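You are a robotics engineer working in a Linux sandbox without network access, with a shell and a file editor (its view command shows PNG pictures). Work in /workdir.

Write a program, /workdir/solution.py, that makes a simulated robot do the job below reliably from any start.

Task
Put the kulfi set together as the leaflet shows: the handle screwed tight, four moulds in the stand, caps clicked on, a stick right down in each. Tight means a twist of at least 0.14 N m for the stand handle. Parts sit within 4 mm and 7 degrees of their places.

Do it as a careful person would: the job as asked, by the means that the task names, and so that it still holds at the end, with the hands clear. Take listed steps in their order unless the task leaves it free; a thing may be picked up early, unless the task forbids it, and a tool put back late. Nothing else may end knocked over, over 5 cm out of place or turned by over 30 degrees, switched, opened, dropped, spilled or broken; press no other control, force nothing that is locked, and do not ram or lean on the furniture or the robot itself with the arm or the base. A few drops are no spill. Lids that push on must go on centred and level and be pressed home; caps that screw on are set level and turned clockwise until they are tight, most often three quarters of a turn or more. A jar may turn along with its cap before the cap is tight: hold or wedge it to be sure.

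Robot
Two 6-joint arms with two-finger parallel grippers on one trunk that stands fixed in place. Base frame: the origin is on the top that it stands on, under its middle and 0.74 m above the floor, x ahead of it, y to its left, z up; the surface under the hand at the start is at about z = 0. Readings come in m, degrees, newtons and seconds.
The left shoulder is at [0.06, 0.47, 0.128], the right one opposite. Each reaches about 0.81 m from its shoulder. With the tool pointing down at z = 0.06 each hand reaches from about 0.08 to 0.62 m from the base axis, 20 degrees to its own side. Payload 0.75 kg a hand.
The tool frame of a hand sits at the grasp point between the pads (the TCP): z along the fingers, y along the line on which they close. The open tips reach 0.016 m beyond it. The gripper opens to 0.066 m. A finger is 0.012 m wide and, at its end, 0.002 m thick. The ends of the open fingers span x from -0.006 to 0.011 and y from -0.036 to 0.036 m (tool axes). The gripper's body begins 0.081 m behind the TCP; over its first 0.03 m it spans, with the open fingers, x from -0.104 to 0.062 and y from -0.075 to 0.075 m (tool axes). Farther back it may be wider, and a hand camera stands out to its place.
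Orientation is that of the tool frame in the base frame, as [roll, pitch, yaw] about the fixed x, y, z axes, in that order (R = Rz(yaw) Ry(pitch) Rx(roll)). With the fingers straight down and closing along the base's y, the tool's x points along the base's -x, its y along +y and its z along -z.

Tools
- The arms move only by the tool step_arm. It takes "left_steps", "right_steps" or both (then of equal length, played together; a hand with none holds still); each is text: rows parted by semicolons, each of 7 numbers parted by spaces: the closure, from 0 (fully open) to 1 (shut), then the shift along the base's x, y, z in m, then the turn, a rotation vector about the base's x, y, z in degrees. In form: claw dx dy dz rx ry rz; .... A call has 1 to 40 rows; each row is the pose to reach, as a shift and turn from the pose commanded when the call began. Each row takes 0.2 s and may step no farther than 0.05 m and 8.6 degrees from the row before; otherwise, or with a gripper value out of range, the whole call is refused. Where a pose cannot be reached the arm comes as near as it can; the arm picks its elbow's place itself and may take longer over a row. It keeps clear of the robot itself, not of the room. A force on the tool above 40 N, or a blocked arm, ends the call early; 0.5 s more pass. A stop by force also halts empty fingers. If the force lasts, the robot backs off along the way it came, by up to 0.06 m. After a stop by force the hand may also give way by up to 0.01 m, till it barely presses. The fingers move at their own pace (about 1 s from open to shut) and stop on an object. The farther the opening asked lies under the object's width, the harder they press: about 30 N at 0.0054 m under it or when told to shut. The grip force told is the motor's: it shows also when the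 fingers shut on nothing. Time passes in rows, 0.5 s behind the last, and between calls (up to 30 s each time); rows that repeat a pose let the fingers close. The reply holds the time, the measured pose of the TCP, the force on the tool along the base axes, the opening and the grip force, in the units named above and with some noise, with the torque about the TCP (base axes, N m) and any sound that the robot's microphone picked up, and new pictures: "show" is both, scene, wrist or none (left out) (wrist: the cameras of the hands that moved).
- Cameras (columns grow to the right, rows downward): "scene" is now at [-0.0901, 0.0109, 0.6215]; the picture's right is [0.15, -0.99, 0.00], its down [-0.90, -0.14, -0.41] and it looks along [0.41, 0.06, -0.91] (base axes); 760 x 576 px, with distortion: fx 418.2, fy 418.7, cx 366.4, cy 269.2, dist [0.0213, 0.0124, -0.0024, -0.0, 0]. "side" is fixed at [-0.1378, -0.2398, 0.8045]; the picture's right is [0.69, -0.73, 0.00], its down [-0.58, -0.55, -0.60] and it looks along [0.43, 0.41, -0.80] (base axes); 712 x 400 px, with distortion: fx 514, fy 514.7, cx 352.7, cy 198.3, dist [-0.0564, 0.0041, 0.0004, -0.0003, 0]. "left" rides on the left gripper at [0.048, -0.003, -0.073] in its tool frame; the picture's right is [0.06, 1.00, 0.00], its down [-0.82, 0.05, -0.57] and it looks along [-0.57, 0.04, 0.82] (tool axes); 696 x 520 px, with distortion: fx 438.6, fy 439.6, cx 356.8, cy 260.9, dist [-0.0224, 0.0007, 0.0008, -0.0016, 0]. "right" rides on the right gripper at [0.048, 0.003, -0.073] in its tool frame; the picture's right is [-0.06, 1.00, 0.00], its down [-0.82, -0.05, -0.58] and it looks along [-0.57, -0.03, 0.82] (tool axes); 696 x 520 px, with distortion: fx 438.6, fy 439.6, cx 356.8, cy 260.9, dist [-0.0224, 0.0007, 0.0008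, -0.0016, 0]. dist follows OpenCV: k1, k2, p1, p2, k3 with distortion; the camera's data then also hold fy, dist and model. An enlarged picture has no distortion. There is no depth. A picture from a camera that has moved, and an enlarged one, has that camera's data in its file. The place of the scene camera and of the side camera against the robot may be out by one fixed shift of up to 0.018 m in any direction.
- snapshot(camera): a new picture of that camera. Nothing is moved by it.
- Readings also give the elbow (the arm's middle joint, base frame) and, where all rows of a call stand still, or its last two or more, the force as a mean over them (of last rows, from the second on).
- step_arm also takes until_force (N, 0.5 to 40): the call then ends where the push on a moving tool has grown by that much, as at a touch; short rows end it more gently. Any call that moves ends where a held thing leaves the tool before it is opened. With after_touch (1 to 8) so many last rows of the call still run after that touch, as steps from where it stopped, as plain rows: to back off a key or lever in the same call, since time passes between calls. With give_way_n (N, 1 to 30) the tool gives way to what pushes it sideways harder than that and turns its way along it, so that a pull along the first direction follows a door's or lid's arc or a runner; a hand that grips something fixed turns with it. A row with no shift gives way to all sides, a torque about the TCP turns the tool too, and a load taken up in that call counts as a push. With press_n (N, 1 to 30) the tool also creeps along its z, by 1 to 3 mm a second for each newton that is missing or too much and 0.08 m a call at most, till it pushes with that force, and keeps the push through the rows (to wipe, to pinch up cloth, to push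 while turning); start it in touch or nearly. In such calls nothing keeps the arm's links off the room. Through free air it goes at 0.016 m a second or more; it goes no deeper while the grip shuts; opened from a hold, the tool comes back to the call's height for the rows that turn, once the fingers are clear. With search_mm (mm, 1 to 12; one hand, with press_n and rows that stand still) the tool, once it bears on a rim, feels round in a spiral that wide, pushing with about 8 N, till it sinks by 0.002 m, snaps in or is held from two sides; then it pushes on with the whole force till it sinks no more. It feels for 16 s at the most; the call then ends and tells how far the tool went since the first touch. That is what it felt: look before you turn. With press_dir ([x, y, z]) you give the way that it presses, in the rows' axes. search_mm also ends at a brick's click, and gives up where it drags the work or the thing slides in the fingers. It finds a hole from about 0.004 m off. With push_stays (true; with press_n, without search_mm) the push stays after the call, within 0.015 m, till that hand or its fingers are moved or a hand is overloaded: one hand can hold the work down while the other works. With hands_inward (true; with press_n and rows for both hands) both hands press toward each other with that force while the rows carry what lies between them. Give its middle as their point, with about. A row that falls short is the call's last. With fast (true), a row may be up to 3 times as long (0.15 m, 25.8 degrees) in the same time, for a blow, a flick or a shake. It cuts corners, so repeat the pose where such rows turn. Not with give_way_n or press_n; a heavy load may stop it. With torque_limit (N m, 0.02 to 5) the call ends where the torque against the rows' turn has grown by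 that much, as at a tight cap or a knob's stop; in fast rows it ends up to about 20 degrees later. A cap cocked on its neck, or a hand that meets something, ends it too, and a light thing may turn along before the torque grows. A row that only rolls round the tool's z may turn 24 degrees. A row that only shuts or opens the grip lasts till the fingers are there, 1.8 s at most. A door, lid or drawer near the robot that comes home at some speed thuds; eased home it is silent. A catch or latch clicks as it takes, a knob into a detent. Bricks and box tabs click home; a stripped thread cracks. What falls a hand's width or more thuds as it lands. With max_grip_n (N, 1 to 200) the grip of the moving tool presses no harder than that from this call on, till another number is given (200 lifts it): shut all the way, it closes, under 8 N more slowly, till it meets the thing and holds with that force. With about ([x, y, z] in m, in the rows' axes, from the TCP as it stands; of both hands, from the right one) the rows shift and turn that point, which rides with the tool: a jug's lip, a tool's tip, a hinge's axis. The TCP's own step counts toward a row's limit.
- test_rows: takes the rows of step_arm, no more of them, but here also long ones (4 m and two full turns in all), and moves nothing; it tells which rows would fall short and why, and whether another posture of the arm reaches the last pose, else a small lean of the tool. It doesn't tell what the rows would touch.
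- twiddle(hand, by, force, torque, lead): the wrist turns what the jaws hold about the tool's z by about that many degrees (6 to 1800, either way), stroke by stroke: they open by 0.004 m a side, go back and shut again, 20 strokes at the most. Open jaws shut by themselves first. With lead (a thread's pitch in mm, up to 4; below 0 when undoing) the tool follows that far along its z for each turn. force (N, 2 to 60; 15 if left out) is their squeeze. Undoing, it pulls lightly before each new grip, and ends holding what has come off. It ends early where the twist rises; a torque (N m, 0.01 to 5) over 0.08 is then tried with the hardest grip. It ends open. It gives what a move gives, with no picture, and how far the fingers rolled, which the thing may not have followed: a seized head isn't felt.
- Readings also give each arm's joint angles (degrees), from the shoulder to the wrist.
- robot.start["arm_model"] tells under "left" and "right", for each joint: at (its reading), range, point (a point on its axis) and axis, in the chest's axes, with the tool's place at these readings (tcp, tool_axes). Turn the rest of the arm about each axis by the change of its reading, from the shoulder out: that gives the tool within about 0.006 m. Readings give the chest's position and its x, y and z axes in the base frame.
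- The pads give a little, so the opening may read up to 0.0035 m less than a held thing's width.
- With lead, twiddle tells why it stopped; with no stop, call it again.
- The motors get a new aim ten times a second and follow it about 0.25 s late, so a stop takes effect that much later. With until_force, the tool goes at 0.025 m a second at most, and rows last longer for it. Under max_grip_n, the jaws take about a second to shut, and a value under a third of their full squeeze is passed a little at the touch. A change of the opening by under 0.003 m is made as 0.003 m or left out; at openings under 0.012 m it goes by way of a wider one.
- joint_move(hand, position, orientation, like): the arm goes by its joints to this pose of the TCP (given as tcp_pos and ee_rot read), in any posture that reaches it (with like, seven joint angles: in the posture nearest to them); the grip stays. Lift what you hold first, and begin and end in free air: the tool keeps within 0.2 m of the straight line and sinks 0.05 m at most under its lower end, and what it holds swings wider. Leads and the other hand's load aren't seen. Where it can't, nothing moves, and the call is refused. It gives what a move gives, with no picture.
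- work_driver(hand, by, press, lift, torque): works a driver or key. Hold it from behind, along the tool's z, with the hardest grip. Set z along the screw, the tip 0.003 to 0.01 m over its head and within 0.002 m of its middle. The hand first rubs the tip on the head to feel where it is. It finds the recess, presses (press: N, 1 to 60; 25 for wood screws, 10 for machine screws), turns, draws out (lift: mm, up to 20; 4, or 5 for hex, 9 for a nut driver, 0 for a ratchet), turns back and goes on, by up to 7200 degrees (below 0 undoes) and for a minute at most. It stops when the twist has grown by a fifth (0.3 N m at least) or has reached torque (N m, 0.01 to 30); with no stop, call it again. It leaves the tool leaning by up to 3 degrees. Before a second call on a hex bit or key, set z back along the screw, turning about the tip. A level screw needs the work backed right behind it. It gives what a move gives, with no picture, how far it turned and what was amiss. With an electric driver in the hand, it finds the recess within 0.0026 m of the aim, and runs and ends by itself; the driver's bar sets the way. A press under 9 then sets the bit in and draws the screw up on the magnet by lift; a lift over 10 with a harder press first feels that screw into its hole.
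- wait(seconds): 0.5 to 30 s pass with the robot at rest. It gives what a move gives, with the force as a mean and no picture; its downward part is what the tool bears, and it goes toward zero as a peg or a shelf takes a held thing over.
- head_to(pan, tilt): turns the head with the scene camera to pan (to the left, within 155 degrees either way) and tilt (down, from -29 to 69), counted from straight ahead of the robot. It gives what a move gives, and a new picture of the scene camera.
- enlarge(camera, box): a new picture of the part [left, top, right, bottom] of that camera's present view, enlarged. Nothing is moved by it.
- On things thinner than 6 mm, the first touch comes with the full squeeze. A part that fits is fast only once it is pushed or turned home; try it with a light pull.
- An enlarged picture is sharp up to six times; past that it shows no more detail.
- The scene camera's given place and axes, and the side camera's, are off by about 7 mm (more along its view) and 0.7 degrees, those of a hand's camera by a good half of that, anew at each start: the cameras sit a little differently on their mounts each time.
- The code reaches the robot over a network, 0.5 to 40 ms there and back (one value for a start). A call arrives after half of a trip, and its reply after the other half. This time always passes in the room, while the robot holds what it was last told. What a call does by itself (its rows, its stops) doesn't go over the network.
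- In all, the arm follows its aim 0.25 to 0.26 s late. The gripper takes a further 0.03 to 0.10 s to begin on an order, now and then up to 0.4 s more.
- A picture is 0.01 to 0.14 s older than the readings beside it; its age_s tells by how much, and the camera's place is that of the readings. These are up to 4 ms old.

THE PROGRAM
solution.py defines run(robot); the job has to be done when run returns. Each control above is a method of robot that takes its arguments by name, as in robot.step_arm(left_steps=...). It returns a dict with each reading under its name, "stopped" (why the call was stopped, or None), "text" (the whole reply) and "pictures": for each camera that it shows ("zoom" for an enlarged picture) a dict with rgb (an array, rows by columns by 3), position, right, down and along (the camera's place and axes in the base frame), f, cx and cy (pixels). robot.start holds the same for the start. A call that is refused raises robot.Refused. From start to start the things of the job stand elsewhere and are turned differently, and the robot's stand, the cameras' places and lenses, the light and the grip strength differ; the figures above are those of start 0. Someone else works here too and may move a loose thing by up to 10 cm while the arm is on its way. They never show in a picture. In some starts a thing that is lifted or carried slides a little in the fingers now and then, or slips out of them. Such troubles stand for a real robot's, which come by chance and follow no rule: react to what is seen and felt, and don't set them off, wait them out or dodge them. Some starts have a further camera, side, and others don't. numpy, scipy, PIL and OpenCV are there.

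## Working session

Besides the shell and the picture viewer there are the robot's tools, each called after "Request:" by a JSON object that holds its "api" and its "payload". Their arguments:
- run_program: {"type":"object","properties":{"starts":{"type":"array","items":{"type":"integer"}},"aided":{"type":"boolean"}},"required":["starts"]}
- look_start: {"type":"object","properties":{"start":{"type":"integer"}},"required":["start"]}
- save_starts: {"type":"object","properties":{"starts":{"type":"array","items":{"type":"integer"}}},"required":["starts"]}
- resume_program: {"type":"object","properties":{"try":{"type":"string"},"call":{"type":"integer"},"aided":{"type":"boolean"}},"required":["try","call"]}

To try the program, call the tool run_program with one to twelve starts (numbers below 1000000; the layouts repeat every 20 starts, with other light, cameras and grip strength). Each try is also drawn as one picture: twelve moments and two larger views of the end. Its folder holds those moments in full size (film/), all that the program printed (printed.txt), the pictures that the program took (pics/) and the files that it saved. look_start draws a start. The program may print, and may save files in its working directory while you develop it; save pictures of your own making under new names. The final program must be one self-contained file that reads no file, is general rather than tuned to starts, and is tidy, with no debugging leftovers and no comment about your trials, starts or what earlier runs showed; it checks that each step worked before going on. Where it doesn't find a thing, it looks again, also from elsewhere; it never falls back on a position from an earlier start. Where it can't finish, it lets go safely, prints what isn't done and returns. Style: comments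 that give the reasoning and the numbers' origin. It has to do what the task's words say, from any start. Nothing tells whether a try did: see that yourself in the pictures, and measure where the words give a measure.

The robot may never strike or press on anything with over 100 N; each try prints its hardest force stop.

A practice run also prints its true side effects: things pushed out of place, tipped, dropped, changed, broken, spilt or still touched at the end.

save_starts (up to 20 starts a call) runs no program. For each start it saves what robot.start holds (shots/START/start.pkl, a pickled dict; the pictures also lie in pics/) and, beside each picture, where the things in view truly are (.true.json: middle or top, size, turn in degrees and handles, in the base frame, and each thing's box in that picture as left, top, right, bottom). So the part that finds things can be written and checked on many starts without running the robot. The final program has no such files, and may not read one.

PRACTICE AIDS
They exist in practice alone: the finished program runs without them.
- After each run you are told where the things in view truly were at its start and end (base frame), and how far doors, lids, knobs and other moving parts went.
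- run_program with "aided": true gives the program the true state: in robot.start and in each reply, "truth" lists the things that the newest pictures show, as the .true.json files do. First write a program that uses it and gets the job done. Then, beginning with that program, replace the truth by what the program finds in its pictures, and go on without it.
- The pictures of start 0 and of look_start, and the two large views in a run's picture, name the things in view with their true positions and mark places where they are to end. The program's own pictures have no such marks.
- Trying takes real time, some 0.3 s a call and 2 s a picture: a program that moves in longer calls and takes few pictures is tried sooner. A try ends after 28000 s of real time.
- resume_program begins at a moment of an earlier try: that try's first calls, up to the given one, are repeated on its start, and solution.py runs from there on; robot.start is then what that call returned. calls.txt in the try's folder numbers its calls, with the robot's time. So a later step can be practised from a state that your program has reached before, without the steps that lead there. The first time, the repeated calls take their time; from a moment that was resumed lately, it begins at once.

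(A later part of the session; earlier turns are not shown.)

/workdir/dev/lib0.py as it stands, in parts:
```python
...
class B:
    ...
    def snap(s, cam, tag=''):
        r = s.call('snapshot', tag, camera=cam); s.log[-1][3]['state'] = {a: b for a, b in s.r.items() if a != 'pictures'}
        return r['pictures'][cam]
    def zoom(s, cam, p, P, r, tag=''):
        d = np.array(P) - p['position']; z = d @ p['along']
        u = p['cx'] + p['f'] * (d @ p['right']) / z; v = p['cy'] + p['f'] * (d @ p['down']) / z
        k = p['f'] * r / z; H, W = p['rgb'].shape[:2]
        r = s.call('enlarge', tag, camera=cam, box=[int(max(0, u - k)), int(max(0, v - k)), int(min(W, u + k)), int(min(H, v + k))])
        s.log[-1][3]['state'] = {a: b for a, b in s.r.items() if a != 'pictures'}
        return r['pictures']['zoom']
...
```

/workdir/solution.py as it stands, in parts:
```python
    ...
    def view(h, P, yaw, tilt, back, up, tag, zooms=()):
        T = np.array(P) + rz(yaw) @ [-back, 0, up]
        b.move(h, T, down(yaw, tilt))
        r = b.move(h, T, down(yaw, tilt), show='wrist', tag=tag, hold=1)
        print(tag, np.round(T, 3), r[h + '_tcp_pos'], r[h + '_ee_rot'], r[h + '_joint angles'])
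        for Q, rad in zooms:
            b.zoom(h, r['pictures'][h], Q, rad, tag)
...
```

View /workdir/m.png

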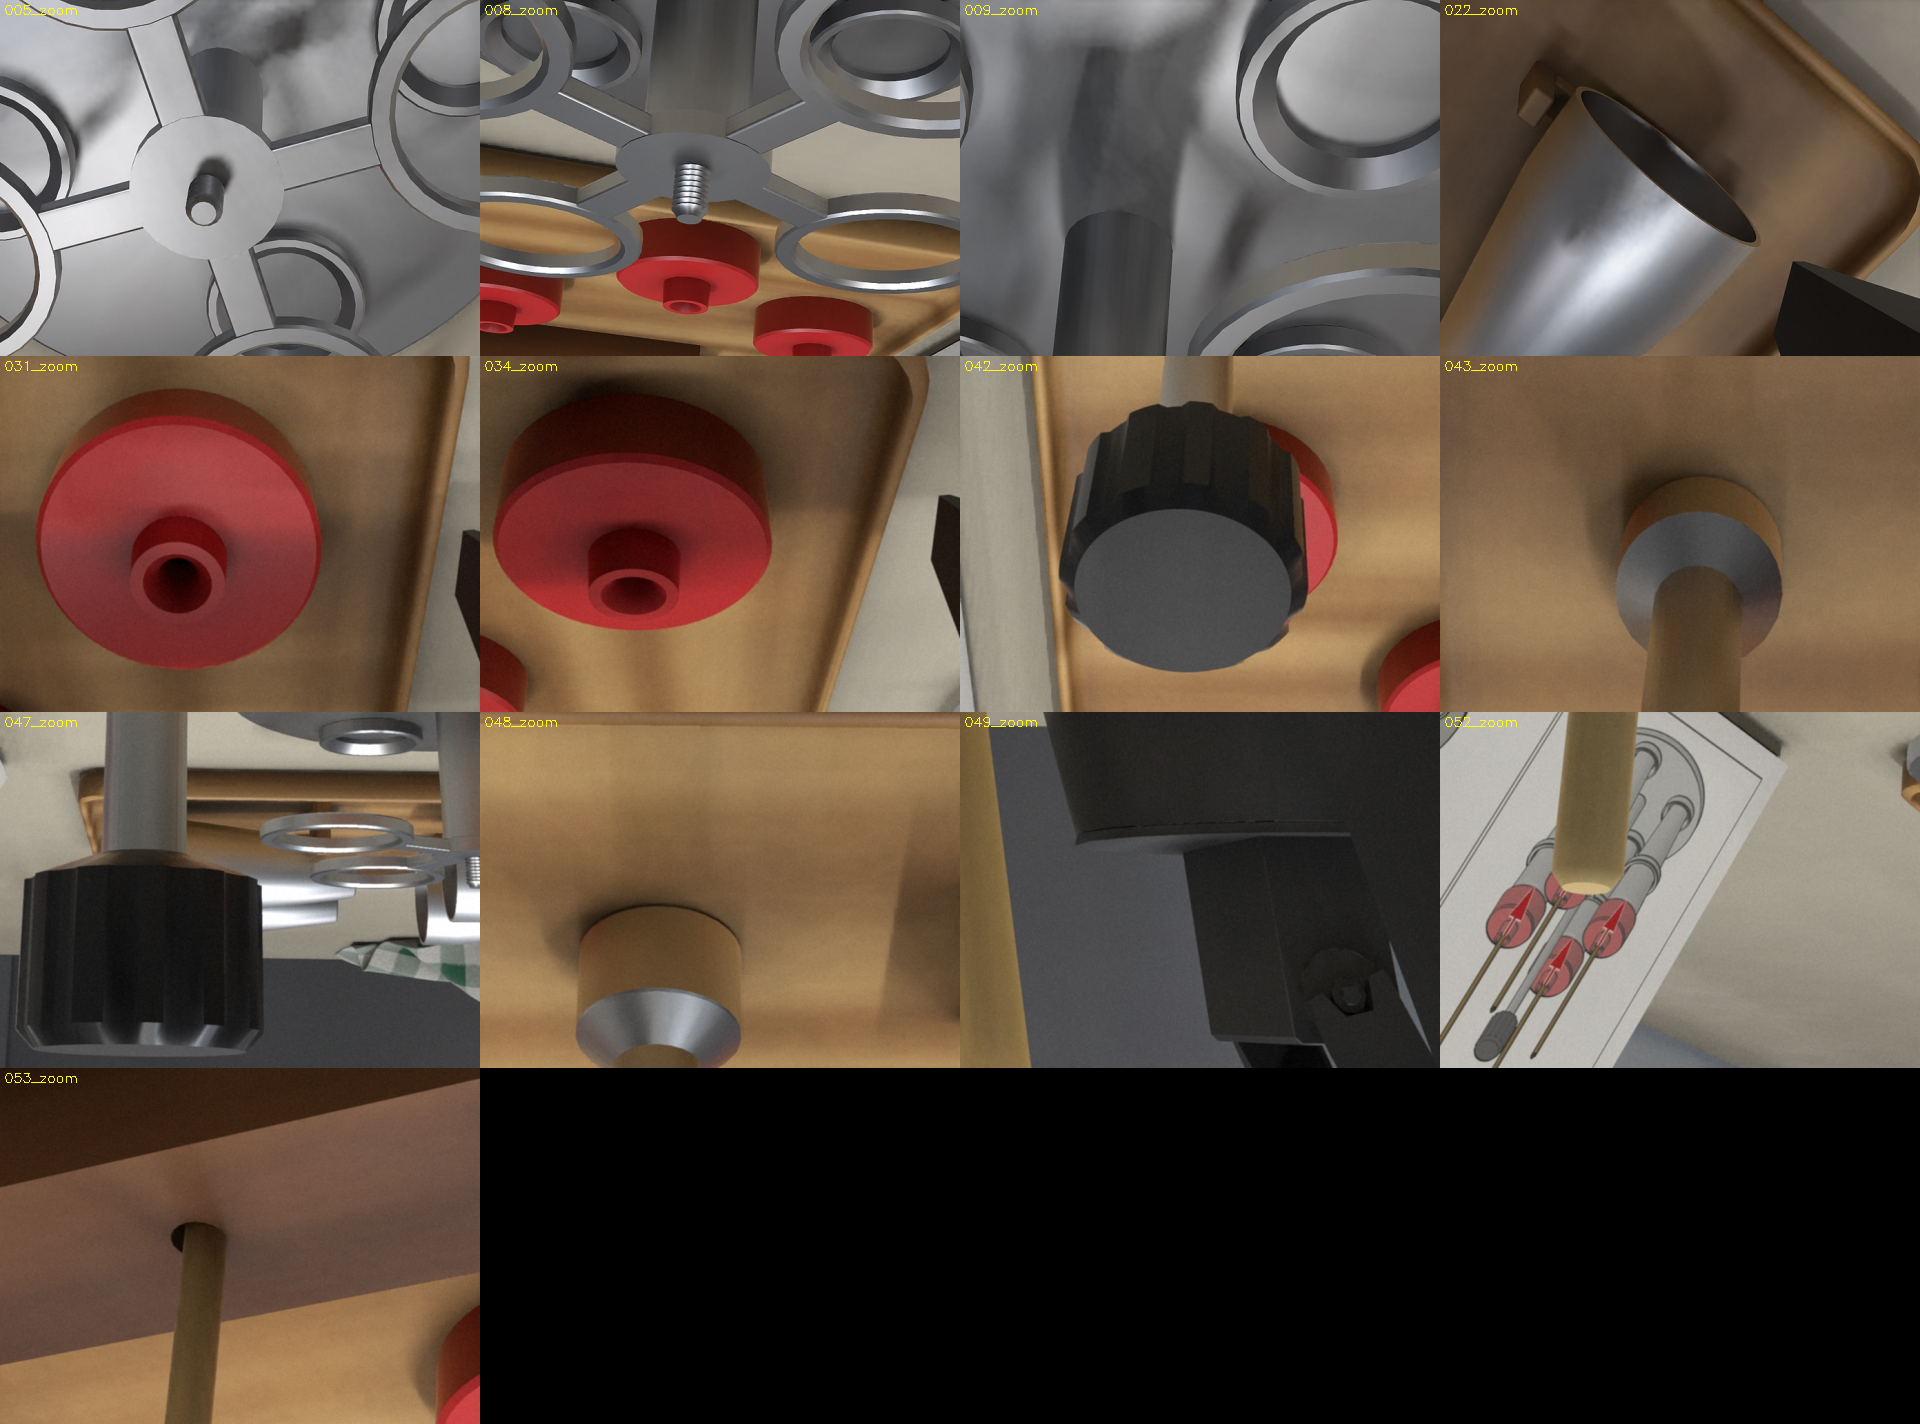

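```bash
cd /workdir; cat > dev/vis0.py <<'EOF'
import numpy as np, cv2, pickle
from scipy.spatial.transform import Rotation as Rot
def rv(w): return Rot.from_rotvec(w).as_matrix()
def rz(a): return Rot.from_euler('z', a, degrees=True).as_matrix()
class View:
    def __init__(s, p):
        s.K = np.array([[p['f'], 0, p['cx']], [0, p.get('fy', p['f']), p['cy']], [0, 0, 1]])
        rgb = p['rgb']
        if 'dist' in p:
            h, w = rgb.shape[:2]
            m = cv2.initUndistortRectifyMap(s.K, np.array(p['dist'], float), None, s.K, (w, h), cv2.CV_32FC1)
            rgb = cv2.remap(rgb, *m, cv2.INTER_CUBIC, borderMode=cv2.BORDER_REPLICATE)
        s.rgb = rgb; s.img = cv2.GaussianBlur(rgb.astype(np.float32), (0, 0), 0.6)
        s.p = np.array(p['position'], float)
        u, _, vt = np.linalg.svd(np.array([p['right'], p['down'], p['along']], float).T); s.C = u @ vt
        s.mask = None
    def px(s, Q):
        return Q[..., :2] / Q[..., 2:] * [s.K[0, 0], s.K[1, 1]] + s.K[:2, 2]
class Shape:
    """parts: (x, y, [(r, z, flags)]) flags: 1 crease circle, 2 silhouette of the next segment"""
    def __init__(s, parts):
        V, seg, fl = [], [], []
        for x, y, prof in parts:
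            k = len(V)
            V += [(x, y, r, z) for r, z, _ in prof]; fl += [f for _, _, f in prof]
            seg += [(k + i, k + i + 1) for i in range(len(prof) - 1)]
        s.V, s.seg, s.fl = np.array(V, float), np.array(seg), np.array(fl)
    def at(s, S):
        i, j, t, phi = S
        v = s.V[i] + (s.V[j] - s.V[i]) * t[:, None]
        return np.c_[v[:, 0] + v[:, 2] * np.cos(phi), v[:, 1] + v[:, 2] * np.sin(phi), v[:, 3]]
    def sample(s, eye, step):
        I, J, T, PH, TG = [], [], [], [], []
        for i in np.flatnonzero(s.fl & 1):
            n = max(10, int(2 * np.pi * s.V[i, 2] / step)); ph = (np.arange(n) + .5) * 2 * np.pi / n
            I.append(np.full(n, i)); J.append(np.full(n, i)); T.append(np.zeros(n)); PH.append(ph); TG.append(np.c_[-np.sin(ph), np.cos(ph), 0 * ph])
        for i, j in s.seg:
            if not s.fl[i] & 2: continue
            x, y, r0, z0 = s.V[i]; r1, z1 = s.V[j, 2:]
            ex, ey = eye[0] - x, eye[1] - y
            c = (r0 + (r1 - r0) / (z1 - z0) * (eye[2] - z0)) / max(np.hypot(ex, ey), 1e-9)
            if abs(c) >= 1: continue
            n = max(2, int(np.hypot(r1 - r0, z1 - z0) / step))
            for sg in (1, -1):
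                ph = np.arctan2(ey, ex) + sg * np.arccos(c)
                I.append(np.full(n, i)); J.append(np.full(n, j)); T.append((np.arange(n) + .5) / n); PH.append(np.full(n, ph))
                g = np.array([(r1 - r0) * np.cos(ph), (r1 - r0) * np.sin(ph), z1 - z0]); TG.append(np.tile(g / np.linalg.norm(g), (n, 1)))
        return tuple(np.concatenate(a) for a in (I, J, T, PH)), np.concatenate(TG)
    def hides(s, eye, P, slack=4e-4):
        d = P - eye; L = np.linalg.norm(d, axis=1); d = d / L[:, None]
        a, b = s.V[s.seg[:, 0]], s.V[s.seg[:, 1]]
        dz = b[:, 3] - a[:, 3]; flat = np.abs(dz) < 1e-6
        ox, oy = eye[0] - a[:, 0], eye[1] - a[:, 1]
        dx, dy, dzz = d[:, :1], d[:, 1:2], d[:, 2:]
        k = (b[:, 2] - a[:, 2]) / np.where(flat, 1, dz); r = a[:, 2] + k * (eye[2] - a[:, 3])
        A = dx ** 2 + dy ** 2 - (k * dzz) ** 2; Bq = ox * dx + oy * dy - r * k * dzz; Cq = ox ** 2 + oy ** 2 - r ** 2
        hit = np.zeros(A.shape, bool)
        with np.errstate(all='ignore'):
            root = np.sqrt(Bq ** 2 - A * Cq)
            for t in ((-Bq - root) / A, (-Bq + root) / A):
                f = (eye[2] + t * dzz - a[:, 3]) / dz
                hit |= ~flat & (f >= 0) & (f <= 1) & (t > 0) & (t < L[:, None] - slack)
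            t = (a[:, 3] - eye[2]) / dzz; rr = np.hypot(ox + t * dx, oy + t * dy)
            hit |= flat & ((rr - a[:, 2]) * (rr - b[:, 2]) <= 0) & (t > 0) & (t < L[:, None] - slack)
        return hit.any(1)
def edges(view, uv, n, L):
    """edge strength along the normals: offsets, strengths of the local maxima"""
    o = np.arange(-L - 2, L + 2.01, 0.5); tg = n[:, ::-1] * [1, -1]; prof = 0
    for k in (-1.5, 0, 1.5):
        g = (uv[:, None] + o[None, :, None] * n[:, None] + k * tg[:, None]).astype(np.float32)
        prof = prof + cv2.remap(view.img, g[..., 0], g[..., 1], cv2.INTER_LINEAR, borderMode=cv2.BORDER_REPLICATE) / 3
    G = np.linalg.norm(prof[:, 2:] - prof[:, :-2], axis=2); o = o[1:-1]
    a, b, c = G[:, :-2], G[:, 1:-1], G[:, 2:]
    peak = (b > a) & (b >= c)
    off = o[1:-1] + 0.25 * (a - c) / np.minimum(a - 2 * b + c, -1e-6) * peak
    return off, np.where(peak, b, 0)
def visible(view, shape, R, t, step_px=4):
    """R, t: object in camera"""
    eye = -R.T @ t
    S, tg = shape.sample(eye, step_px * np.linalg.norm(t) / view.K[0, 0])
    P = shape.at(S); Q = P @ R.T + t; uv = view.px(Q); h, w = view.img.shape[:2]
    ok = (Q[:, 2] > .01) & (uv[:, 0] > 4) & (uv[:, 0] < w - 5) & (uv[:, 1] > 4) & (uv[:, 1] < h - 5)
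    if view.mask is not None: ok[ok] = ~view.mask[uv[ok, 1].astype(int), uv[ok, 0].astype(int)]
    ok[ok] = ~shape.hides(eye, P[ok])
    S = tuple(a[ok] for a in S); uv = uv[ok]
    d = view.px(Q[ok] + 1e-4 * tg[ok] @ R.T) - uv; n = d[:, ::-1] * [1, -1]; n /= np.linalg.norm(n, axis=1)[:, None] + 1e-12
    return S, uv, n
def match(view, uv, n, sig):
    off, g = edges(view, uv, n, max(3, 2.5 * sig))
    q = g ** 2 / (g ** 2 + 8.0 ** 2) * np.exp(-0.5 * (off / sig) ** 2)
    tot = q.sum(1)
    return (q * off).sum(1) / (tot + 1e-9), tot / (tot + 0.2)
def fit6(view, shape, R, t, sigs=(12, 8, 6, 4, 3, 2, 1.5, 1, 1)):
    for sig in sigs:
        for _ in range(2):
            S, uv, n = visible(view, shape, R, t); e, w = match(view, uv, n, sig)
            P = shape.at(S) @ R.T; Q = P + t; f = view.K[0, 0]
            g = f / Q[:, 2:] * np.c_[n, -(n * Q[:, :2]).sum(1) / Q[:, 2]]
            J = np.c_[g, np.cross(P, g)]
            H = J.T @ (J * w[:, None]) + np.diag([1e4] * 3 + [30.] * 3) * sig ** 2
            x = np.linalg.solve(H, J.T @ (w * e)); t = t + x[:3]; R = rv(x[3:]) @ R
    return R, t, w.mean()
def draw(view, items, k=2):
    im = cv2.resize(view.rgb[..., ::-1], None, fx=k, fy=k, interpolation=cv2.INTER_CUBIC)
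    for shape, R, t in items:
        S, uv, n = visible(view, shape, R, t)
        for u in uv: cv2.circle(im, tuple(((u + .5) * k * 8 - 4).astype(int)), 7, (0, 255, 0), -1, cv2.LINE_AA, 3)
    return im
def load(run):
    st, log = pickle.load(open(f'/workdir/runs/{run}/log.pkl', 'rb'))
    return st, [(tag, cam, p, r.get('state', r), k) for tag, name, k, r in log for cam, p in r.get('pictures', {}).items()]
def stand(d):
    m = {k: v / 1000 for k, v in d.items()}; c = 0.0005
    parts = [(0, 0, [(m['R'], 0, 1), (m['R'], m['zb'] - c, 0), (m['R'] - c, m['zb'], 1), (m['rp'], m['zb'], 3), (m['rp'], m['zh0'], 0), (m['rh'], m['zh0'], 1), (m['rh'], m['zh'], 1), (.0025, m['zh'], 2), (.0025, m['zs'] - .0008, 0), (.0017, m['zs'], 1), (0, m['zs'], 0)])]
    for a in np.radians([45, 135, 225, 315]):
        x, y = m['rc'] * np.cos(a), m['rc'] * np.sin(a)
        parts.append((x, y, [(m['ri'], m['z0'], 1), (m['ro'], m['z0'], 1), (m['ro'], m['z1'] - .0007, 0), (m['ro2'], m['z1'], 1), (m['ri2'], m['z1'], 1), (m['ri'], m['z1'] - .0007, 0), (m['ri'], m['z0'], 0)]))
        parts.append((x, y, [(m['lo'], m['zb'], 1), (m['lo'], m['zl'], 1), (m['lt'], m['zl'], 1), (m['li'], m['zm'], 1), (m['li'], m['zb'], 1)]))
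    return Shape(parts)
EOF
cat > dev/g1.py <<'EOF'
from vis0 import *
d = dict(R=76, zb=3, rp=8, zh0=49, rh=12, zh=53, zs=63, rc=50, ri=18.5, ro=22, z0=48, z1=52, ro2=21.5, ri2=19, lo=17.5, zl=8, lt=16, li=13, zm=4.5)
sh = stand(d)
st, pics = load('003_start0')
tag, cam, p, r, k = pics[-1]
v = View(p); Rw, tw = rz(-74), np.array([.313, .115, 0])
R, t = v.C.T @ Rw, v.C.T @ (tw - v.p)
a = draw(v, [(sh, R, t)], 1)
R, t, sc = fit6(v, sh, R, t, (30, 20, 12, 8, 6, 4, 3, 2)); print(sc, v.C @ t + v.p, Rot.from_matrix(v.C @ R).as_euler('xyz', degrees=True))
cv2.imwrite('/workdir/m.png', np.hstack([a, draw(v, [(sh, R, t)], 1)]))
EOF
cd dev; python3 g1.py
```

```text
0.6405691887046032 [ 0.34381642  0.11947565 -0.02749352] [  3.72340278   2.44919195 -73.466187  ]
```

View /workdir/m.png

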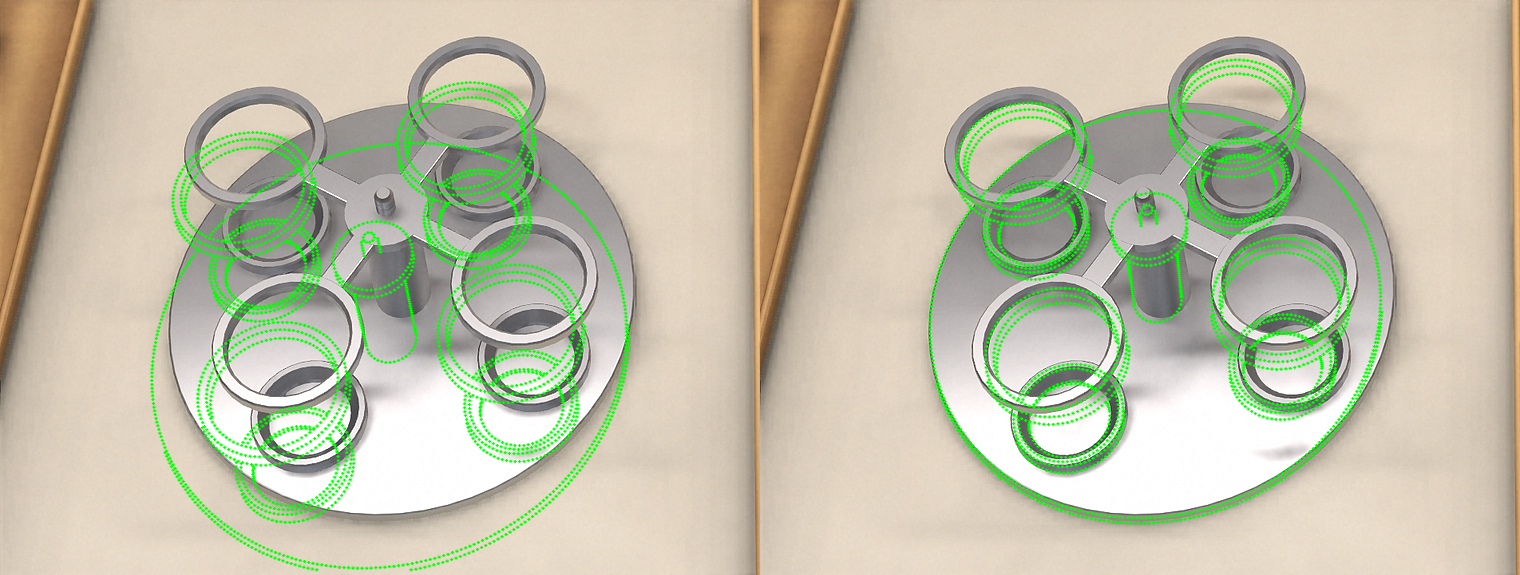

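```bash
cd /workdir/dev; cat > g2.py <<'EOF'
from vis0 import *
from scipy.optimize import least_squares
st, pics = load('003_start0')
tag, cam, p, r, k = pics[-1]
v = View(p)
up = np.array([(256,145), (476,92), (525,279), (287,341)]); lo = np.array([(276,222), (487,167), (534,354), (309,412)])
def f(x):
    t = x[:3]; yaw, rc, z1, zs = x[3:]
    pr = lambda P: v.px((P + t - v.p) @ v.C)
    a = np.radians(yaw + np.array([135, 45, -45, -135]) )
    c = np.c_[rc * np.cos(a), rc * np.sin(a), 0 * a]
    ph = np.linspace(0, 6.283, 720); D = np.c_[.076 * np.cos(ph), .076 * np.sin(ph), 0 * ph]
    d0, d1 = pr(D), pr(D + [0, 0, .003])
    return np.r_[(pr(c + [0, 0, z1]) - up).ravel(), (pr(c + [0, 0, .009]) - lo).ravel(), pr(np.array([0, 0, zs])) - (383, 192), d1[:, 0].min() - 168, d1[:, 0].max() - 635, d1[:, 1].min() - 103, d0[:, 1].max() - 519]
for y0 in (-74, 16, 106, 196):
    s = least_squares(f, [.313, .115, 0, y0 , .05, .05, .06]); print(np.round(s.x, 4), round(s.cost, 1))
EOF
python3 g2.py; sed -i 's/\[135, 45, -45, -135\]/[45, -45, -135, 135]/' g2.py; python3 g2.py
```

```text
[ 3.32000e-01  1.13400e-01 -4.60000e-03 -7.34414e+01  5.12000e-02
  5.26000e-02  6.30000e-02] 7.9
[ 3.32000e-01  1.13400e-01 -4.60000e-03 -7.34414e+01  5.12000e-02
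  5.26000e-02  6.30000e-02] 7.9
[ 3.320000e-01  1.134000e-01 -4.600000e-03  1.065586e+02 -5.120000e-02
  5.260000e-02  6.300000e-02] 7.9
[ 3.320000e-01  1.134000e-01 -4.600000e-03  2.865586e+02  5.120000e-02
  5.260000e-02  6.300000e-02] 7.9
[ 3.32000e-01  1.13400e-01 -4.60000e-03  1.65586e+01  5.12000e-02
  5.26000e-02  6.30000e-02] 7.9
[ 3.32000e-01  1.13400e-01 -4.60000e-03  1.65586e+01  5.12000e-02
  5.26000e-02  6.30000e-02] 7.9
[ 3.32000e-01  1.13400e-01 -4.60000e-03  1.65586e+01  5.12000e-02
  5.26000e-02  6.30000e-02] 7.9
[ 3.320000e-01  1.134000e-01 -4.600000e-03  1.965586e+02 -5.120000e-02
  5.260000e-02  6.300000e-02] 7.9
```

```bash
cd /workdir/dev; cat >> vis0.py <<'EOF'
def responses(view, sc, spread):
    img = cv2.resize(view.img, None, fx=1 / sc, fy=1 / sc, interpolation=cv2.INTER_AREA)
    gx, gy = cv2.Sobel(img, cv2.CV_32F, 1, 0, scale=.25), cv2.Sobel(img, cv2.CV_32F, 0, 1, scale=.25)
    xx, xy, yy = (gx * gx).sum(2), (gx * gy).sum(2), (gy * gy).sum(2); m = xx + yy
    out = []
    for a in np.arange(8) * np.pi / 8:
        c, s = np.cos(a), np.sin(a); along = c * c * xx + 2 * c * s * xy + s * s * yy
        r = (along / (m + 1e-6)) ** 4 * m / (m + 15. ** 2)
        r = cv2.GaussianBlur(r, (0, 0), spread); out.append(r - cv2.GaussianBlur(r, (0, 0), 6 * spread))
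    return out
def search(view, shape, poses, win, sc=2, spread=1.0):
    k = int(win / sc); resp = [np.pad(r, k + 1) for r in responses(view, sc, spread)]; best = []
    for R, t in poses:
        S, uv, n = visible(view, shape, R, t, 8)
        o = np.round(np.arctan2(n[:, 1], n[:, 0]) / (np.pi / 8)).astype(int) % 8
        acc = np.zeros((2 * k + 1, 2 * k + 1), np.float32)
        for (x, y), a in zip(np.round((uv + .5) / sc - .5).astype(int) + 1, o): acc += resp[a][y:y + 2 * k + 1, x:x + 2 * k + 1]
        y, x = np.unravel_index(acc.argmax(), acc.shape)
        a = t / t[2] ; b = a + [(x - k) * sc / view.K[0, 0], (y - k) * sc / view.K[1, 1], 0]
        w = rv(np.cross(a, b) / np.linalg.norm(a) / np.linalg.norm(b))
        best.append((acc.max() / len(uv), w @ R, w @ t))
    return sorted(best, key=lambda b: -b[0])
EOF
cat > g3.py <<'EOF'
from vis0 import *
d = dict(R=76, zb=3, rp=8, zh0=49, rh=12, zh=53, zs=63, rc=51.5, ri=18.5, ro=22.5, z0=48.6, z1=52.6, ro2=22, ri2=19, lo=18, zl=9, lt=17, li=13, zm=4.5)
sh = stand(d); data = []
for run in ('003_start0', '004_start0'):
    st, pics = load(run)
    for tag, cam, p, r, k in pics:
        if tag != 'stand' or cam == 'right': continue
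        v = View(p); Rw, tw = rz(-74), np.array([.313, .115, 0])
        if cam == 'zoom' and v.p[2] < .5:
            R, t = data[-1][1:3]
            R, t, sc = fit6(v, sh, R, t, (6, 4, 3))
        else:
            if cam == 'left': v.mask = cv2.dilate((cv2.GaussianBlur(v.img, (0, 0), 4).max(2) < 45).astype(np.uint8), np.ones((15, 15))) > 0
            cand = [(v.C.T @ rz(a) @ Rw, s * v.C.T @ (tw - v.p)) for s in (.92, .95, .98, 1.01, 1.04, 1.07) for a in (-6, -3, 0, 3, 6)]
            res = [fit6(v, sh, R, t, (4, 3, 2, 2, 1.5)) for _, R, t in search(v, sh, cand, 80)[:3]]
            R, t, sc = max(res, key=lambda x: x[2])
        data.append([v, R, t, cam, r])
        Cw = Rw @ R.T; pw = tw - Cw @ t
        print(cam, round(sc, 2), np.round((pw - v.p) * 1000, 1), np.round(Rot.from_matrix(Cw @ v.C.T).as_rotvec(degrees=True), 2))
keys = [k for k in d if k not in ('R',)]
for it, sig in enumerate([3, 3, 3, 2, 2, 2, 1.5, 1.5, 1.5, 1, 1, 1, 1, 1, 1]):
    sh = stand(d); shs = [stand({**d, k: d[k] + .01}) for k in keys]
    N = len(keys) + 6 * len(data); H = np.eye(N) * 1e-3; H[:len(keys), :len(keys)] += np.eye(len(keys)) * 20; gv = np.zeros(N); ws = []
    for i, (v, R, t, cam, _) in enumerate(data):
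        S, uv, n = visible(v, sh, R, t); e, w = match(v, uv, n, sig * (1.5 if cam == 'zoom' else 1)); ws.append(w.mean())
        P0 = sh.at(S); P = P0 @ R.T; Q = P + t
        g = v.K[0, 0] / Q[:, 2:] * np.c_[n, -(n * Q[:, :2]).sum(1) / Q[:, 2]]
        J = np.zeros((len(e), N)); J[:, len(keys) + 6 * i:][:, :6] = np.c_[g, np.cross(P, g)]
        for j, s2 in enumerate(shs): J[:, j] = (((s2.at(S) - P0) @ R.T) * g).sum(1) / .01
        H += J.T @ (J * w[:, None]); gv += J.T @ (w * e)
    x = np.linalg.solve(H, gv) * 1.3
    for j, k in enumerate(keys): d[k] += x[j]
    for i, D in enumerate(data):
        y = x[len(keys) + 6 * i:][:6]; D[2] = D[2] + y[:3]; D[1] = rv(y[3:]) @ D[1]
print(np.round(ws, 2), {k: round(float(v), 2) for k, v in d.items()})
sh = stand(d)
for v, R, t, cam, r in data:
    Cw = Rw @ R.T; pw = tw - Cw @ t
    print(cam, np.round((pw - v.p) * 1000, 1), np.round(Rot.from_matrix(Cw @ v.C.T).as_rotvec(degrees=True), 2), r['left_joint angles'])
ims = [draw(data[i][0], [(sh, *data[i][1:3])], 1.4)[:728, :974] for i in (3, 10, 12, 13)]
cv2.imwrite('/workdir/m.png', np.vstack([np.hstack([cv2.resize(i, (900, 670)) for i in ims[:2]]), np.hstack([cv2.resize(i, (900, 670)) for i in ims[2:]])]))
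EOF
time python3 g3.py
```

```text
left 0.84 [2.7 4.  0.7] [1.1  1.63 1.17]
left 0.81 [3.3 4.7 0.5] [0.84 1.79 1.35]
left 0.82 [4.7 5.1 1.5] [0.76 1.26 1.25]
left 0.78 [4.9 4.7 1.5] [0.64 1.37 1.36]
left 0.83 [5.2 3.7 0.5] [0.05 1.19 1.3 ]
left 0.79 [5.3 2.7 1.1] [0.25 1.19 1.38]
left 0.84 [ 5.2  1.7 -1.3] [-0.44  1.76  1.25]
left 0.82 [5.  1.7 0.4] [-0.32  1.48  1.37]
zoom 0.8 [-21.9   4.7   4.3] [-0.05 -0.12 -0.41]
left 0.83 [5.4 3.8 1.2] [0.21 1.18 1.3 ]
zoom 0.73 [5.2 4.3 1.6] [0.14 1.21 1.24]
left 0.75 [ 4.7  0.2 -0.1] [-1.11  1.74  0.94]
zoom 0.69 [ 4.7  0.5 -0.4] [-1.15  1.86  1.  ]
zoom 0.68 [ 2.4 -0.1 -0.2] [-1.36  1.82  2.18]
[0.82 0.81 0.8  0.79 0.81 0.79 0.82 0.81 0.84 0.81 0.75 0.75 0.73 0.74] {'R': 76.0, 'zb': 0.65, 'rp': 9.01, 'zh0': 50.79, 'rh': 13.02, 'zh': 50.79, 'zs': 59.85, 'rc': 51.04, 'ri': 18.11, 'ro': 22.29, 'z0': 46.84, 'z1': 50.8, 'ro2': 22.05, 'ri2': 19.14, 'lo': 17.59, 'zl': 5.71, 'lt': 17.54, 'li': 12.76, 'zm': 2.55}
left [ 3.8  5.7 -1.4] [0.75 1.92 1.16] [60.6, 21.1, 0.0, 74.3, 0.0, 85.3, 120.6]
left [ 3.8  5.6 -1.9] [0.61 1.95 1.35] [56.6, 19.5, 0.0, 85.9, 0.2, 74.5, 116.8]
left [ 6.5  5.  -0.6] [0.79 1.67 1.28] [60.3, 10.6, 0.0, 88.7, 0.2, 80.9, 59.5]
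left [ 5.8  4.6 -1. ] [0.65 1.58 1.38] [56.5, 15.6, 0.0, 92.7, 0.1, 72.4, 56.4]
left [ 6.3  2.2 -1.7] [0.39 1.43 1.24] [53.6, 6.5, 0.0, 94.3, 0.2, 79.5, -6.8]
left [ 5.9  1.8 -1.4] [0.46 1.34 1.38] [54.1, 14.1, 0.0, 94.9, 0.1, 71.4, -5.7]
left [ 4.1  0.1 -3.3] [-0.08  1.52  1.26] [48.3, 12.5, 0.0, 85.8, 0.0, 81.5, -72.1]
left [ 4.4  0.7 -1.9] [-0.06  1.31  1.39] [52.0, 16.2, 0.0, 91.1, 0.1, 72.6, -67.8]
zoom [-16.8   5.9   3.8] [-0.14  0.28 -0.42] [-6.1, -20.4, 0.0, 97.8, -0.4, 103.9, -6.8]
left [ 6.5  2.6 -1.3] [0.48 1.42 1.26] [54.7, 10.5, 0.0, 91.6, 0.2, 78.4, 4.6]
zoom [ 6.5  2.5 -1.1] [0.53 1.49 1.25] [54.7, 10.5, 0.0, 91.6, 0.2, 78.4, 4.6]
left [ 4.9 -0.9 -1.7] [-0.75  1.86  1.  ] [38.2, -4.2, 0.0, 130.2, 43.3, 33.7, -74.1]
zoom [ 5.  -1.  -1.5] [-0.64  1.89  0.95] [38.2, -4.2, 0.0, 130.2, 43.3, 33.7, -74.1]
zoom [ 4.9 -0.9 -1.6] [-0.68  1.89  0.97] [38.2, -4.2, 0.0, 130.2, 43.3, 33.7, -74.1]
real	0m12.495s
user	0m16.008s
sys	0m0.231s
```

View /workdir/m.png

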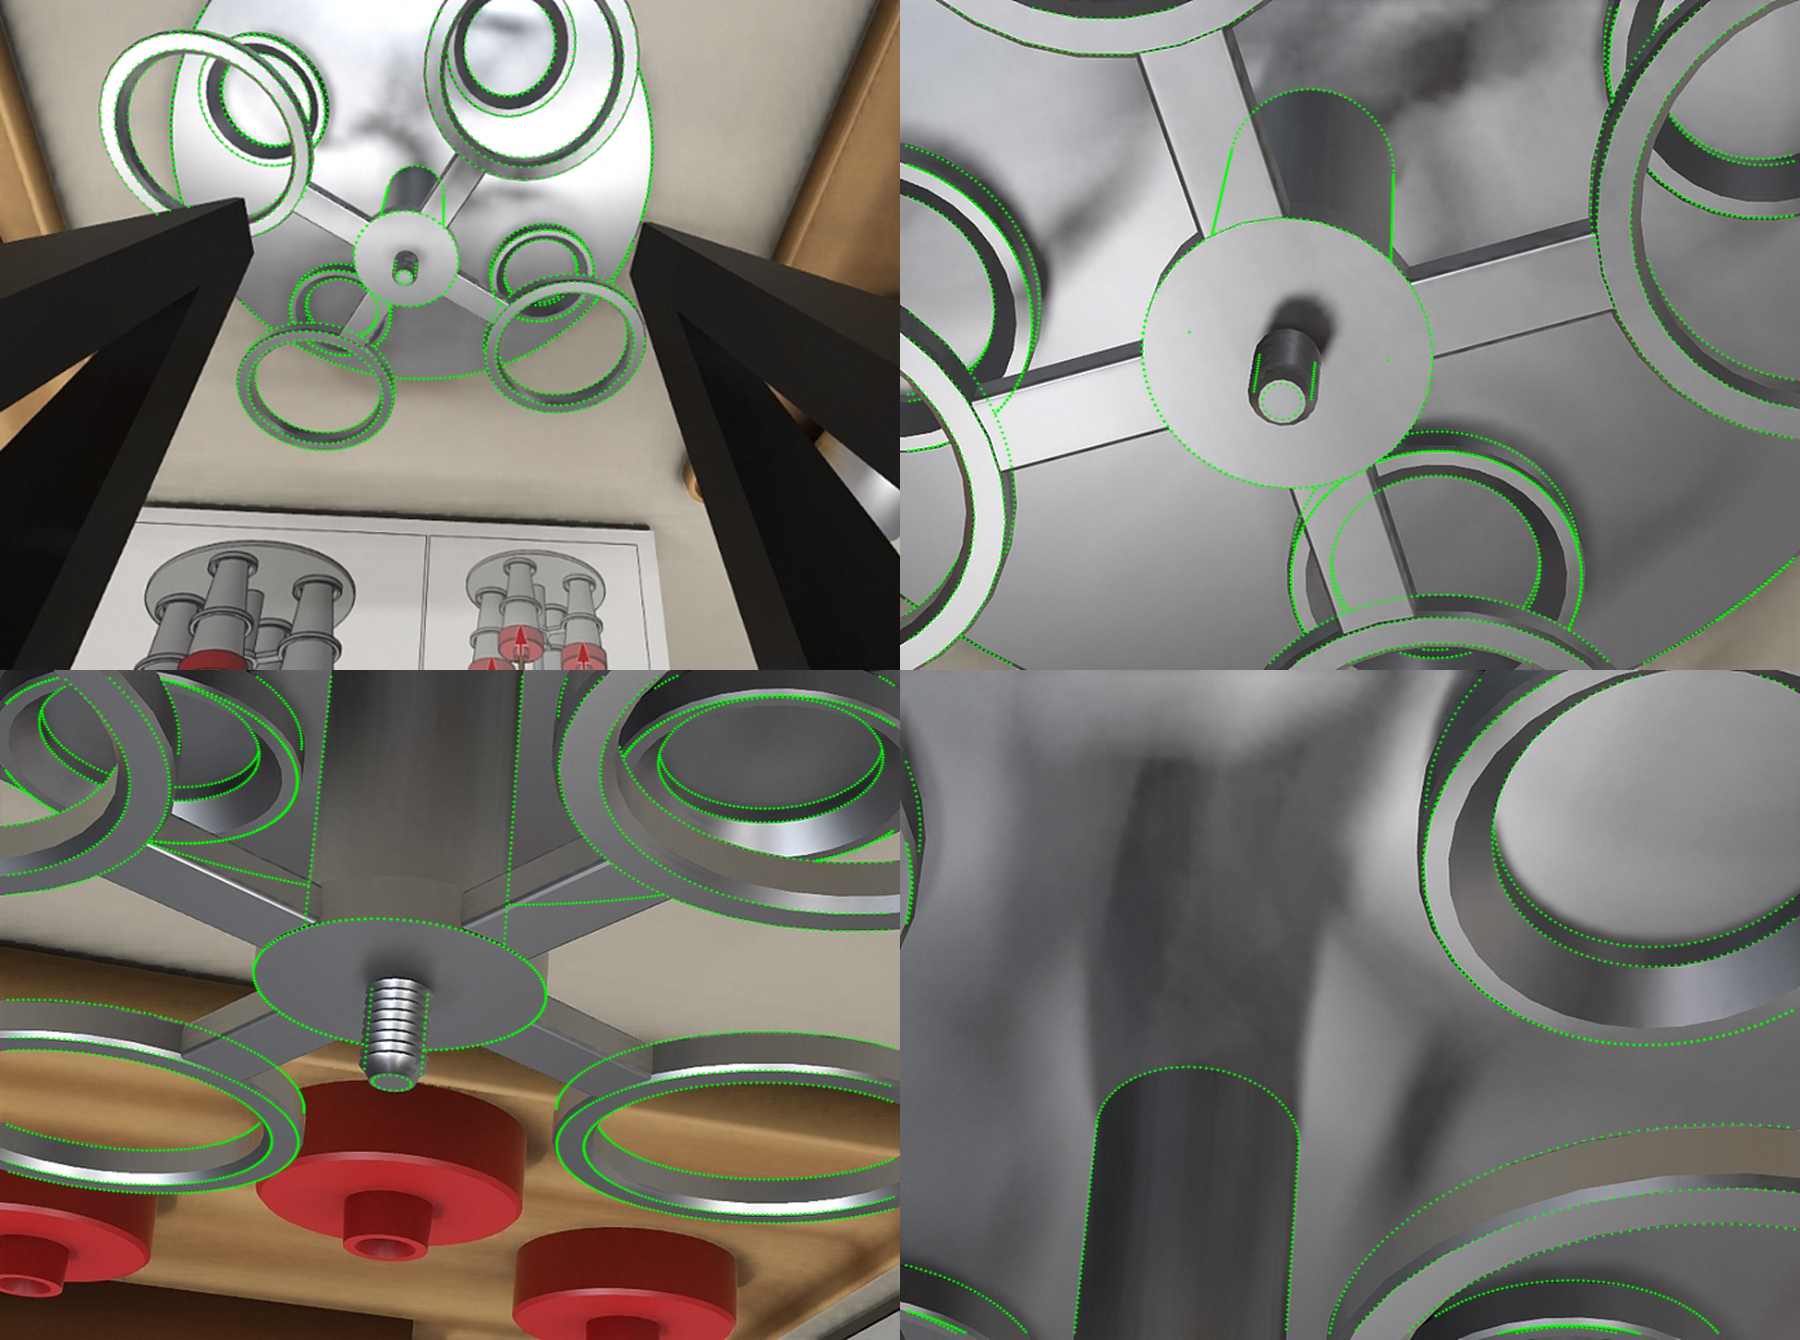

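```bash
cd /workdir/dev; cat >> vis0.py <<'EOF'
def bundle(make, d, keys, data, sigs=(4, 4, 3, 3, 3, 2, 2, 2, 1.5, 1.5, 1.5, 1, 1, 1, 1, 1, 1), lam=5):
    for sig in sigs:
        sh = make(d); shs = [make({**d, k: d[k] + .01}) for k in keys]
        N = len(keys) + 6 * len(data); H = np.diag([lam] * len(keys) + ([1e3] * 3 + [10.] * 3) * len(data)); gv = np.zeros(N); ws = []
        for i, (v, R, t, cam, _) in enumerate(data):
            S, uv, n = visible(v, sh, R, t); e, w = match(v, uv, n, sig * (2 if cam == 'zoom' else 1)); ws.append(w.mean())
            P0 = sh.at(S); P = P0 @ R.T; Q = P + t
            g = v.K[0, 0] / Q[:, 2:] * np.c_[n, -(n * Q[:, :2]).sum(1) / Q[:, 2]]
            J = np.zeros((len(e), N)); J[:, len(keys) + 6 * i:][:, :6] = np.c_[g, np.cross(P, g)]
            for j, s2 in enumerate(shs): J[:, j] = (((s2.at(S) - P0) @ R.T) * g).sum(1) / .01
            H += J.T @ (J * w[:, None]); gv += J.T @ (w * e)
        x = np.linalg.solve(H, gv) * 1.3
        for j, k in enumerate(keys): d[k] += x[j]
        for i, D in enumerate(data):
            y = x[len(keys) + 6 * i:][:6]; D[2] = D[2] + y[:3]; D[1] = rv(y[3:]) @ D[1]
    print(np.round(ws, 2), {k: round(float(v), 2) for k, v in d.items()})
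def lathe(prof): return Shape([(0, 0, [(r / 1000, z / 1000, f) for r, z, f in prof])])
EOF
cat > g4.py <<'EOF'
from vis0 import *
cap = lambda d: lathe([(d['R'], 0, 3), (d['R'], d['z1'], 1), (d['r2'], d['z2'], 1), (d['rb'], d['z2'], 3), (d['rb'], d['z3'], 1), (d['rf'], d['z3'], 1), (d['rh'], d['z4'], 1), (d['rh'], 10, 0)])
handle = lambda d: lathe([(d['rf'], 0, 3), (d['rf'], d['z1'], 1), (d['rs'], d['z2'], 3), (d['rs'], d['z3'], 0), (d['rk'], d['z4'], 3), (d['rk'], d['z5'], 0), (d['rt'], 121, 1), (0, 121, 0)])
mould = lambda d: lathe([(0, 0, 0), (d['r0'], 0, 3), (d['r1'], d['z1'], 2), (d['r2'], 88, 1), (d['r3'], 88, 1), (d['r3'] - 1, 60, 0)])
st, pics = load('004_start0'); ims = []
RM = Rot.from_euler('y', 90, degrees=True).as_matrix()
for name, make, d, keys, Rw, tws, show in [
    ('cap', cap, dict(R=24, z1=14, r2=23, z2=15, rb=7.5, z3=22, rf=5.5, rh=3, z4=17), ['z1', 'r2', 'z2', 'rb', 'z3', 'rf', 'rh', 'z4'], np.eye(3), [(.217, -.045, .004)], (2, 4)),
    ('handle', handle, dict(rf=9, z1=10, rs=4.5, z2=14, z3=100, rk=13.7, z4=103, z5=119, rt=12), ['rf', 'z1', 'rs', 'z2', 'z4', 'rk', 'rt'], np.eye(3), [(.408, -.18, .004)], (1, 4)),
    ('mould', mould, dict(r0=12, r1=20, z1=75, r2=20, r3=19), ['r0', 'r1', 'z1', 'r2', 'r3'], RM, [(.202, .295, .03), (.33, .295, .03), (.202, .375, .03)], (2, 5))]:
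    sh = make(d); data = []; last = []
    for tag, cam, p, r, k in pics:
        if tag != name: continue
        v = View(p)
        if cam == 'zoom':
            if name == 'handle': continue
            for _, R, t, _, _ in last:
                if len(visible(v, sh, R, t)[1]) > 30: data.append([v, R, t, cam, r])
            continue
        v.mask = np.zeros(v.img.shape[:2], bool)
        if name != 'handle': v.mask = cv2.dilate((cv2.GaussianBlur(v.img, (0, 0), 4).max(2) < 45).astype(np.uint8), np.ones((15, 15))) > 0
        last = []
        for tw in tws:
            cand = [(v.C.T @ Rw, s * v.C.T @ (tw - v.p)) for s in np.arange(.88, 1.12, .02)]
            if len(visible(v, sh, *cand[6])[1]) < 100: continue
            res = [fit6(v, sh, R, t, (4, 3, 2, 2, 1.5)) for _, R, t in search(v, sh, cand, 70)[:3]]
            R, t, sc = max(res, key=lambda x: x[2])
            if sc > .5: data.append([v, R, t, cam, r]); last.append(data[-1])
    bundle(make, d, keys, data)
    for v, R, t, cam, r in data: print('  ', cam, np.round((v.C @ t + v.p) * 1000, 1), np.round(v.C @ R[:, 2], 3))
    for i in show: i = min(i, len(data) - 1); ims.append(cv2.resize(draw(data[i][0], [(make(d), *data[i][1:3])], 1), (600, 448)))
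cv2.imwrite('/workdir/m.png', np.vstack([np.hstack(ims[0::2]), np.hstack(ims[1::2])]))
EOF
sed -i "s/zb=3, rp=8, zh0=49, rh=12, zh=53, zs=63, rc=51.5, ri=18.5, ro=22.5, z0=48.6, z1=52.6, ro2=22, ri2=19, lo=18, zl=9, lt=17, li=13, zm=4.5/zb=4, rp=9, zh0=50, rh=13, zh=54, zs=63, rc=51, ri=18.1, ro=22.5, z0=50, z1=54, ro2=22, ri2=19.1, lo=17.6, zl=9, lt=16.2, li=12.76, zm=5.5/; s/not in ('R',)/not in ('R','zb','zh0')/" g3.py; sed -i "s/(.0025, m\['zh'\], 2), (.0025, m\['zs'\] - .0008, 0), (.0017/(.003, m['zh'], 2), (.003, m['zs'] - .001, 0), (.002/; s/(m\['R'\], 0, 1), (m\['R'\], m\['zb'\] - c, 0), (m\['R'\] - c, m\['zb'\], 1)/(m['R'], 0, 1), (m['R'], m['zb'], 1)/" vis0.py; python3 g3.py | tail -15 | cut -c1-420 | head -4; python3 g4.py
```

```text
[0.82 0.81 0.8  0.79 0.81 0.78 0.82 0.81 0.83 0.81 0.75 0.76 0.73 0.74] {'R': 76.0, 'zb': 4.0, 'rp': 9.04, 'zh0': 50.0, 'rh': 13.05, 'zh': 54.34, 'zs': 63.42, 'rc': 51.25, 'ri': 18.18, 'ro': 22.38, 'z0': 50.39, 'z1': 54.36, 'ro2': 22.14, 'ri2': 19.22, 'lo': 17.66, 'zl': 9.09, 'lt': 15.82, 'li': 12.79, 'zm': 6.01}
left [3.6 5.3 2.9] [0.75 1.91 1.17] [60.6, 21.1, 0.0, 74.3, 0.0, 85.3, 120.6]
left [3.7 5.3 2.1] [0.63 1.94 1.34] [56.6, 19.5, 0.0, 85.9, 0.2, 74.5, 116.8]
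left [6.1 5.1 3.7] [0.78 1.66 1.28] [60.3, 10.6, 0.0, 88.7, 0.2, 80.9, 59.5]
[0.78 0.76 0.77 0.77 0.76] {'R': 24.0, 'z1': 13.02, 'r2': 23.07, 'z2': 14.19, 'rb': 7.78, 'z3': 22.26, 'rf': 5.49, 'rh': 3.62, 'z4': 15.4}
   right [219.8 -55.3  -4.8] [0.038 0.011 0.999]
   right [222.6 -55.9  -4.6] [0.042 0.016 0.999]
   zoom [222.6 -55.8  -4.5] [0.044 0.015 0.999]
   right [227.9 -60.6  -5.4] [0.039 0.012 0.999]
   zoom [227.7 -60.5  -5.2] [0.039 0.012 0.999]
[0.75 0.77 0.76] {'rf': 9.4, 'z1': 11.6, 'rs': 4.9, 'z2': 16.25, 'z3': 100.0, 'rk': 13.8, 'z4': 103.24, 'z5': 119.0, 'rt': 12.15}
   right [ 402.4 -173.5   -2. ] [ 0.038 -0.013  0.999]
   right [ 406.1 -173.4   -1.2] [ 0.036 -0.018  0.999]
   right [ 415.9 -168.7   10. ] [ 0.037 -0.045  0.998]
[0.79 0.8  0.75 0.79 0.82 0.8  0.83] {'r0': 11.07, 'r1': 20.41, 'z1': 77.14, 'r2': 19.02, 'r3': 18.99}
   left [202.3 290.6  26.1] [ 0.996 -0.028  0.088]
   left [330.8 286.9  31.1] [ 0.998 -0.027  0.06 ]
   left [201.2 296.5  28.1] [ 0.998 -0.019  0.052]
   left [203.1 299.9  26.9] [ 0.999 -0.028  0.029]
   left [205.  304.2  25. ] [ 0.999 -0.027  0.022]
   left [331.4 300.2  27. ] [ 0.999 -0.027  0.032]
   zoom [331.5 300.3  27.1] [ 0.999 -0.029  0.033]
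```

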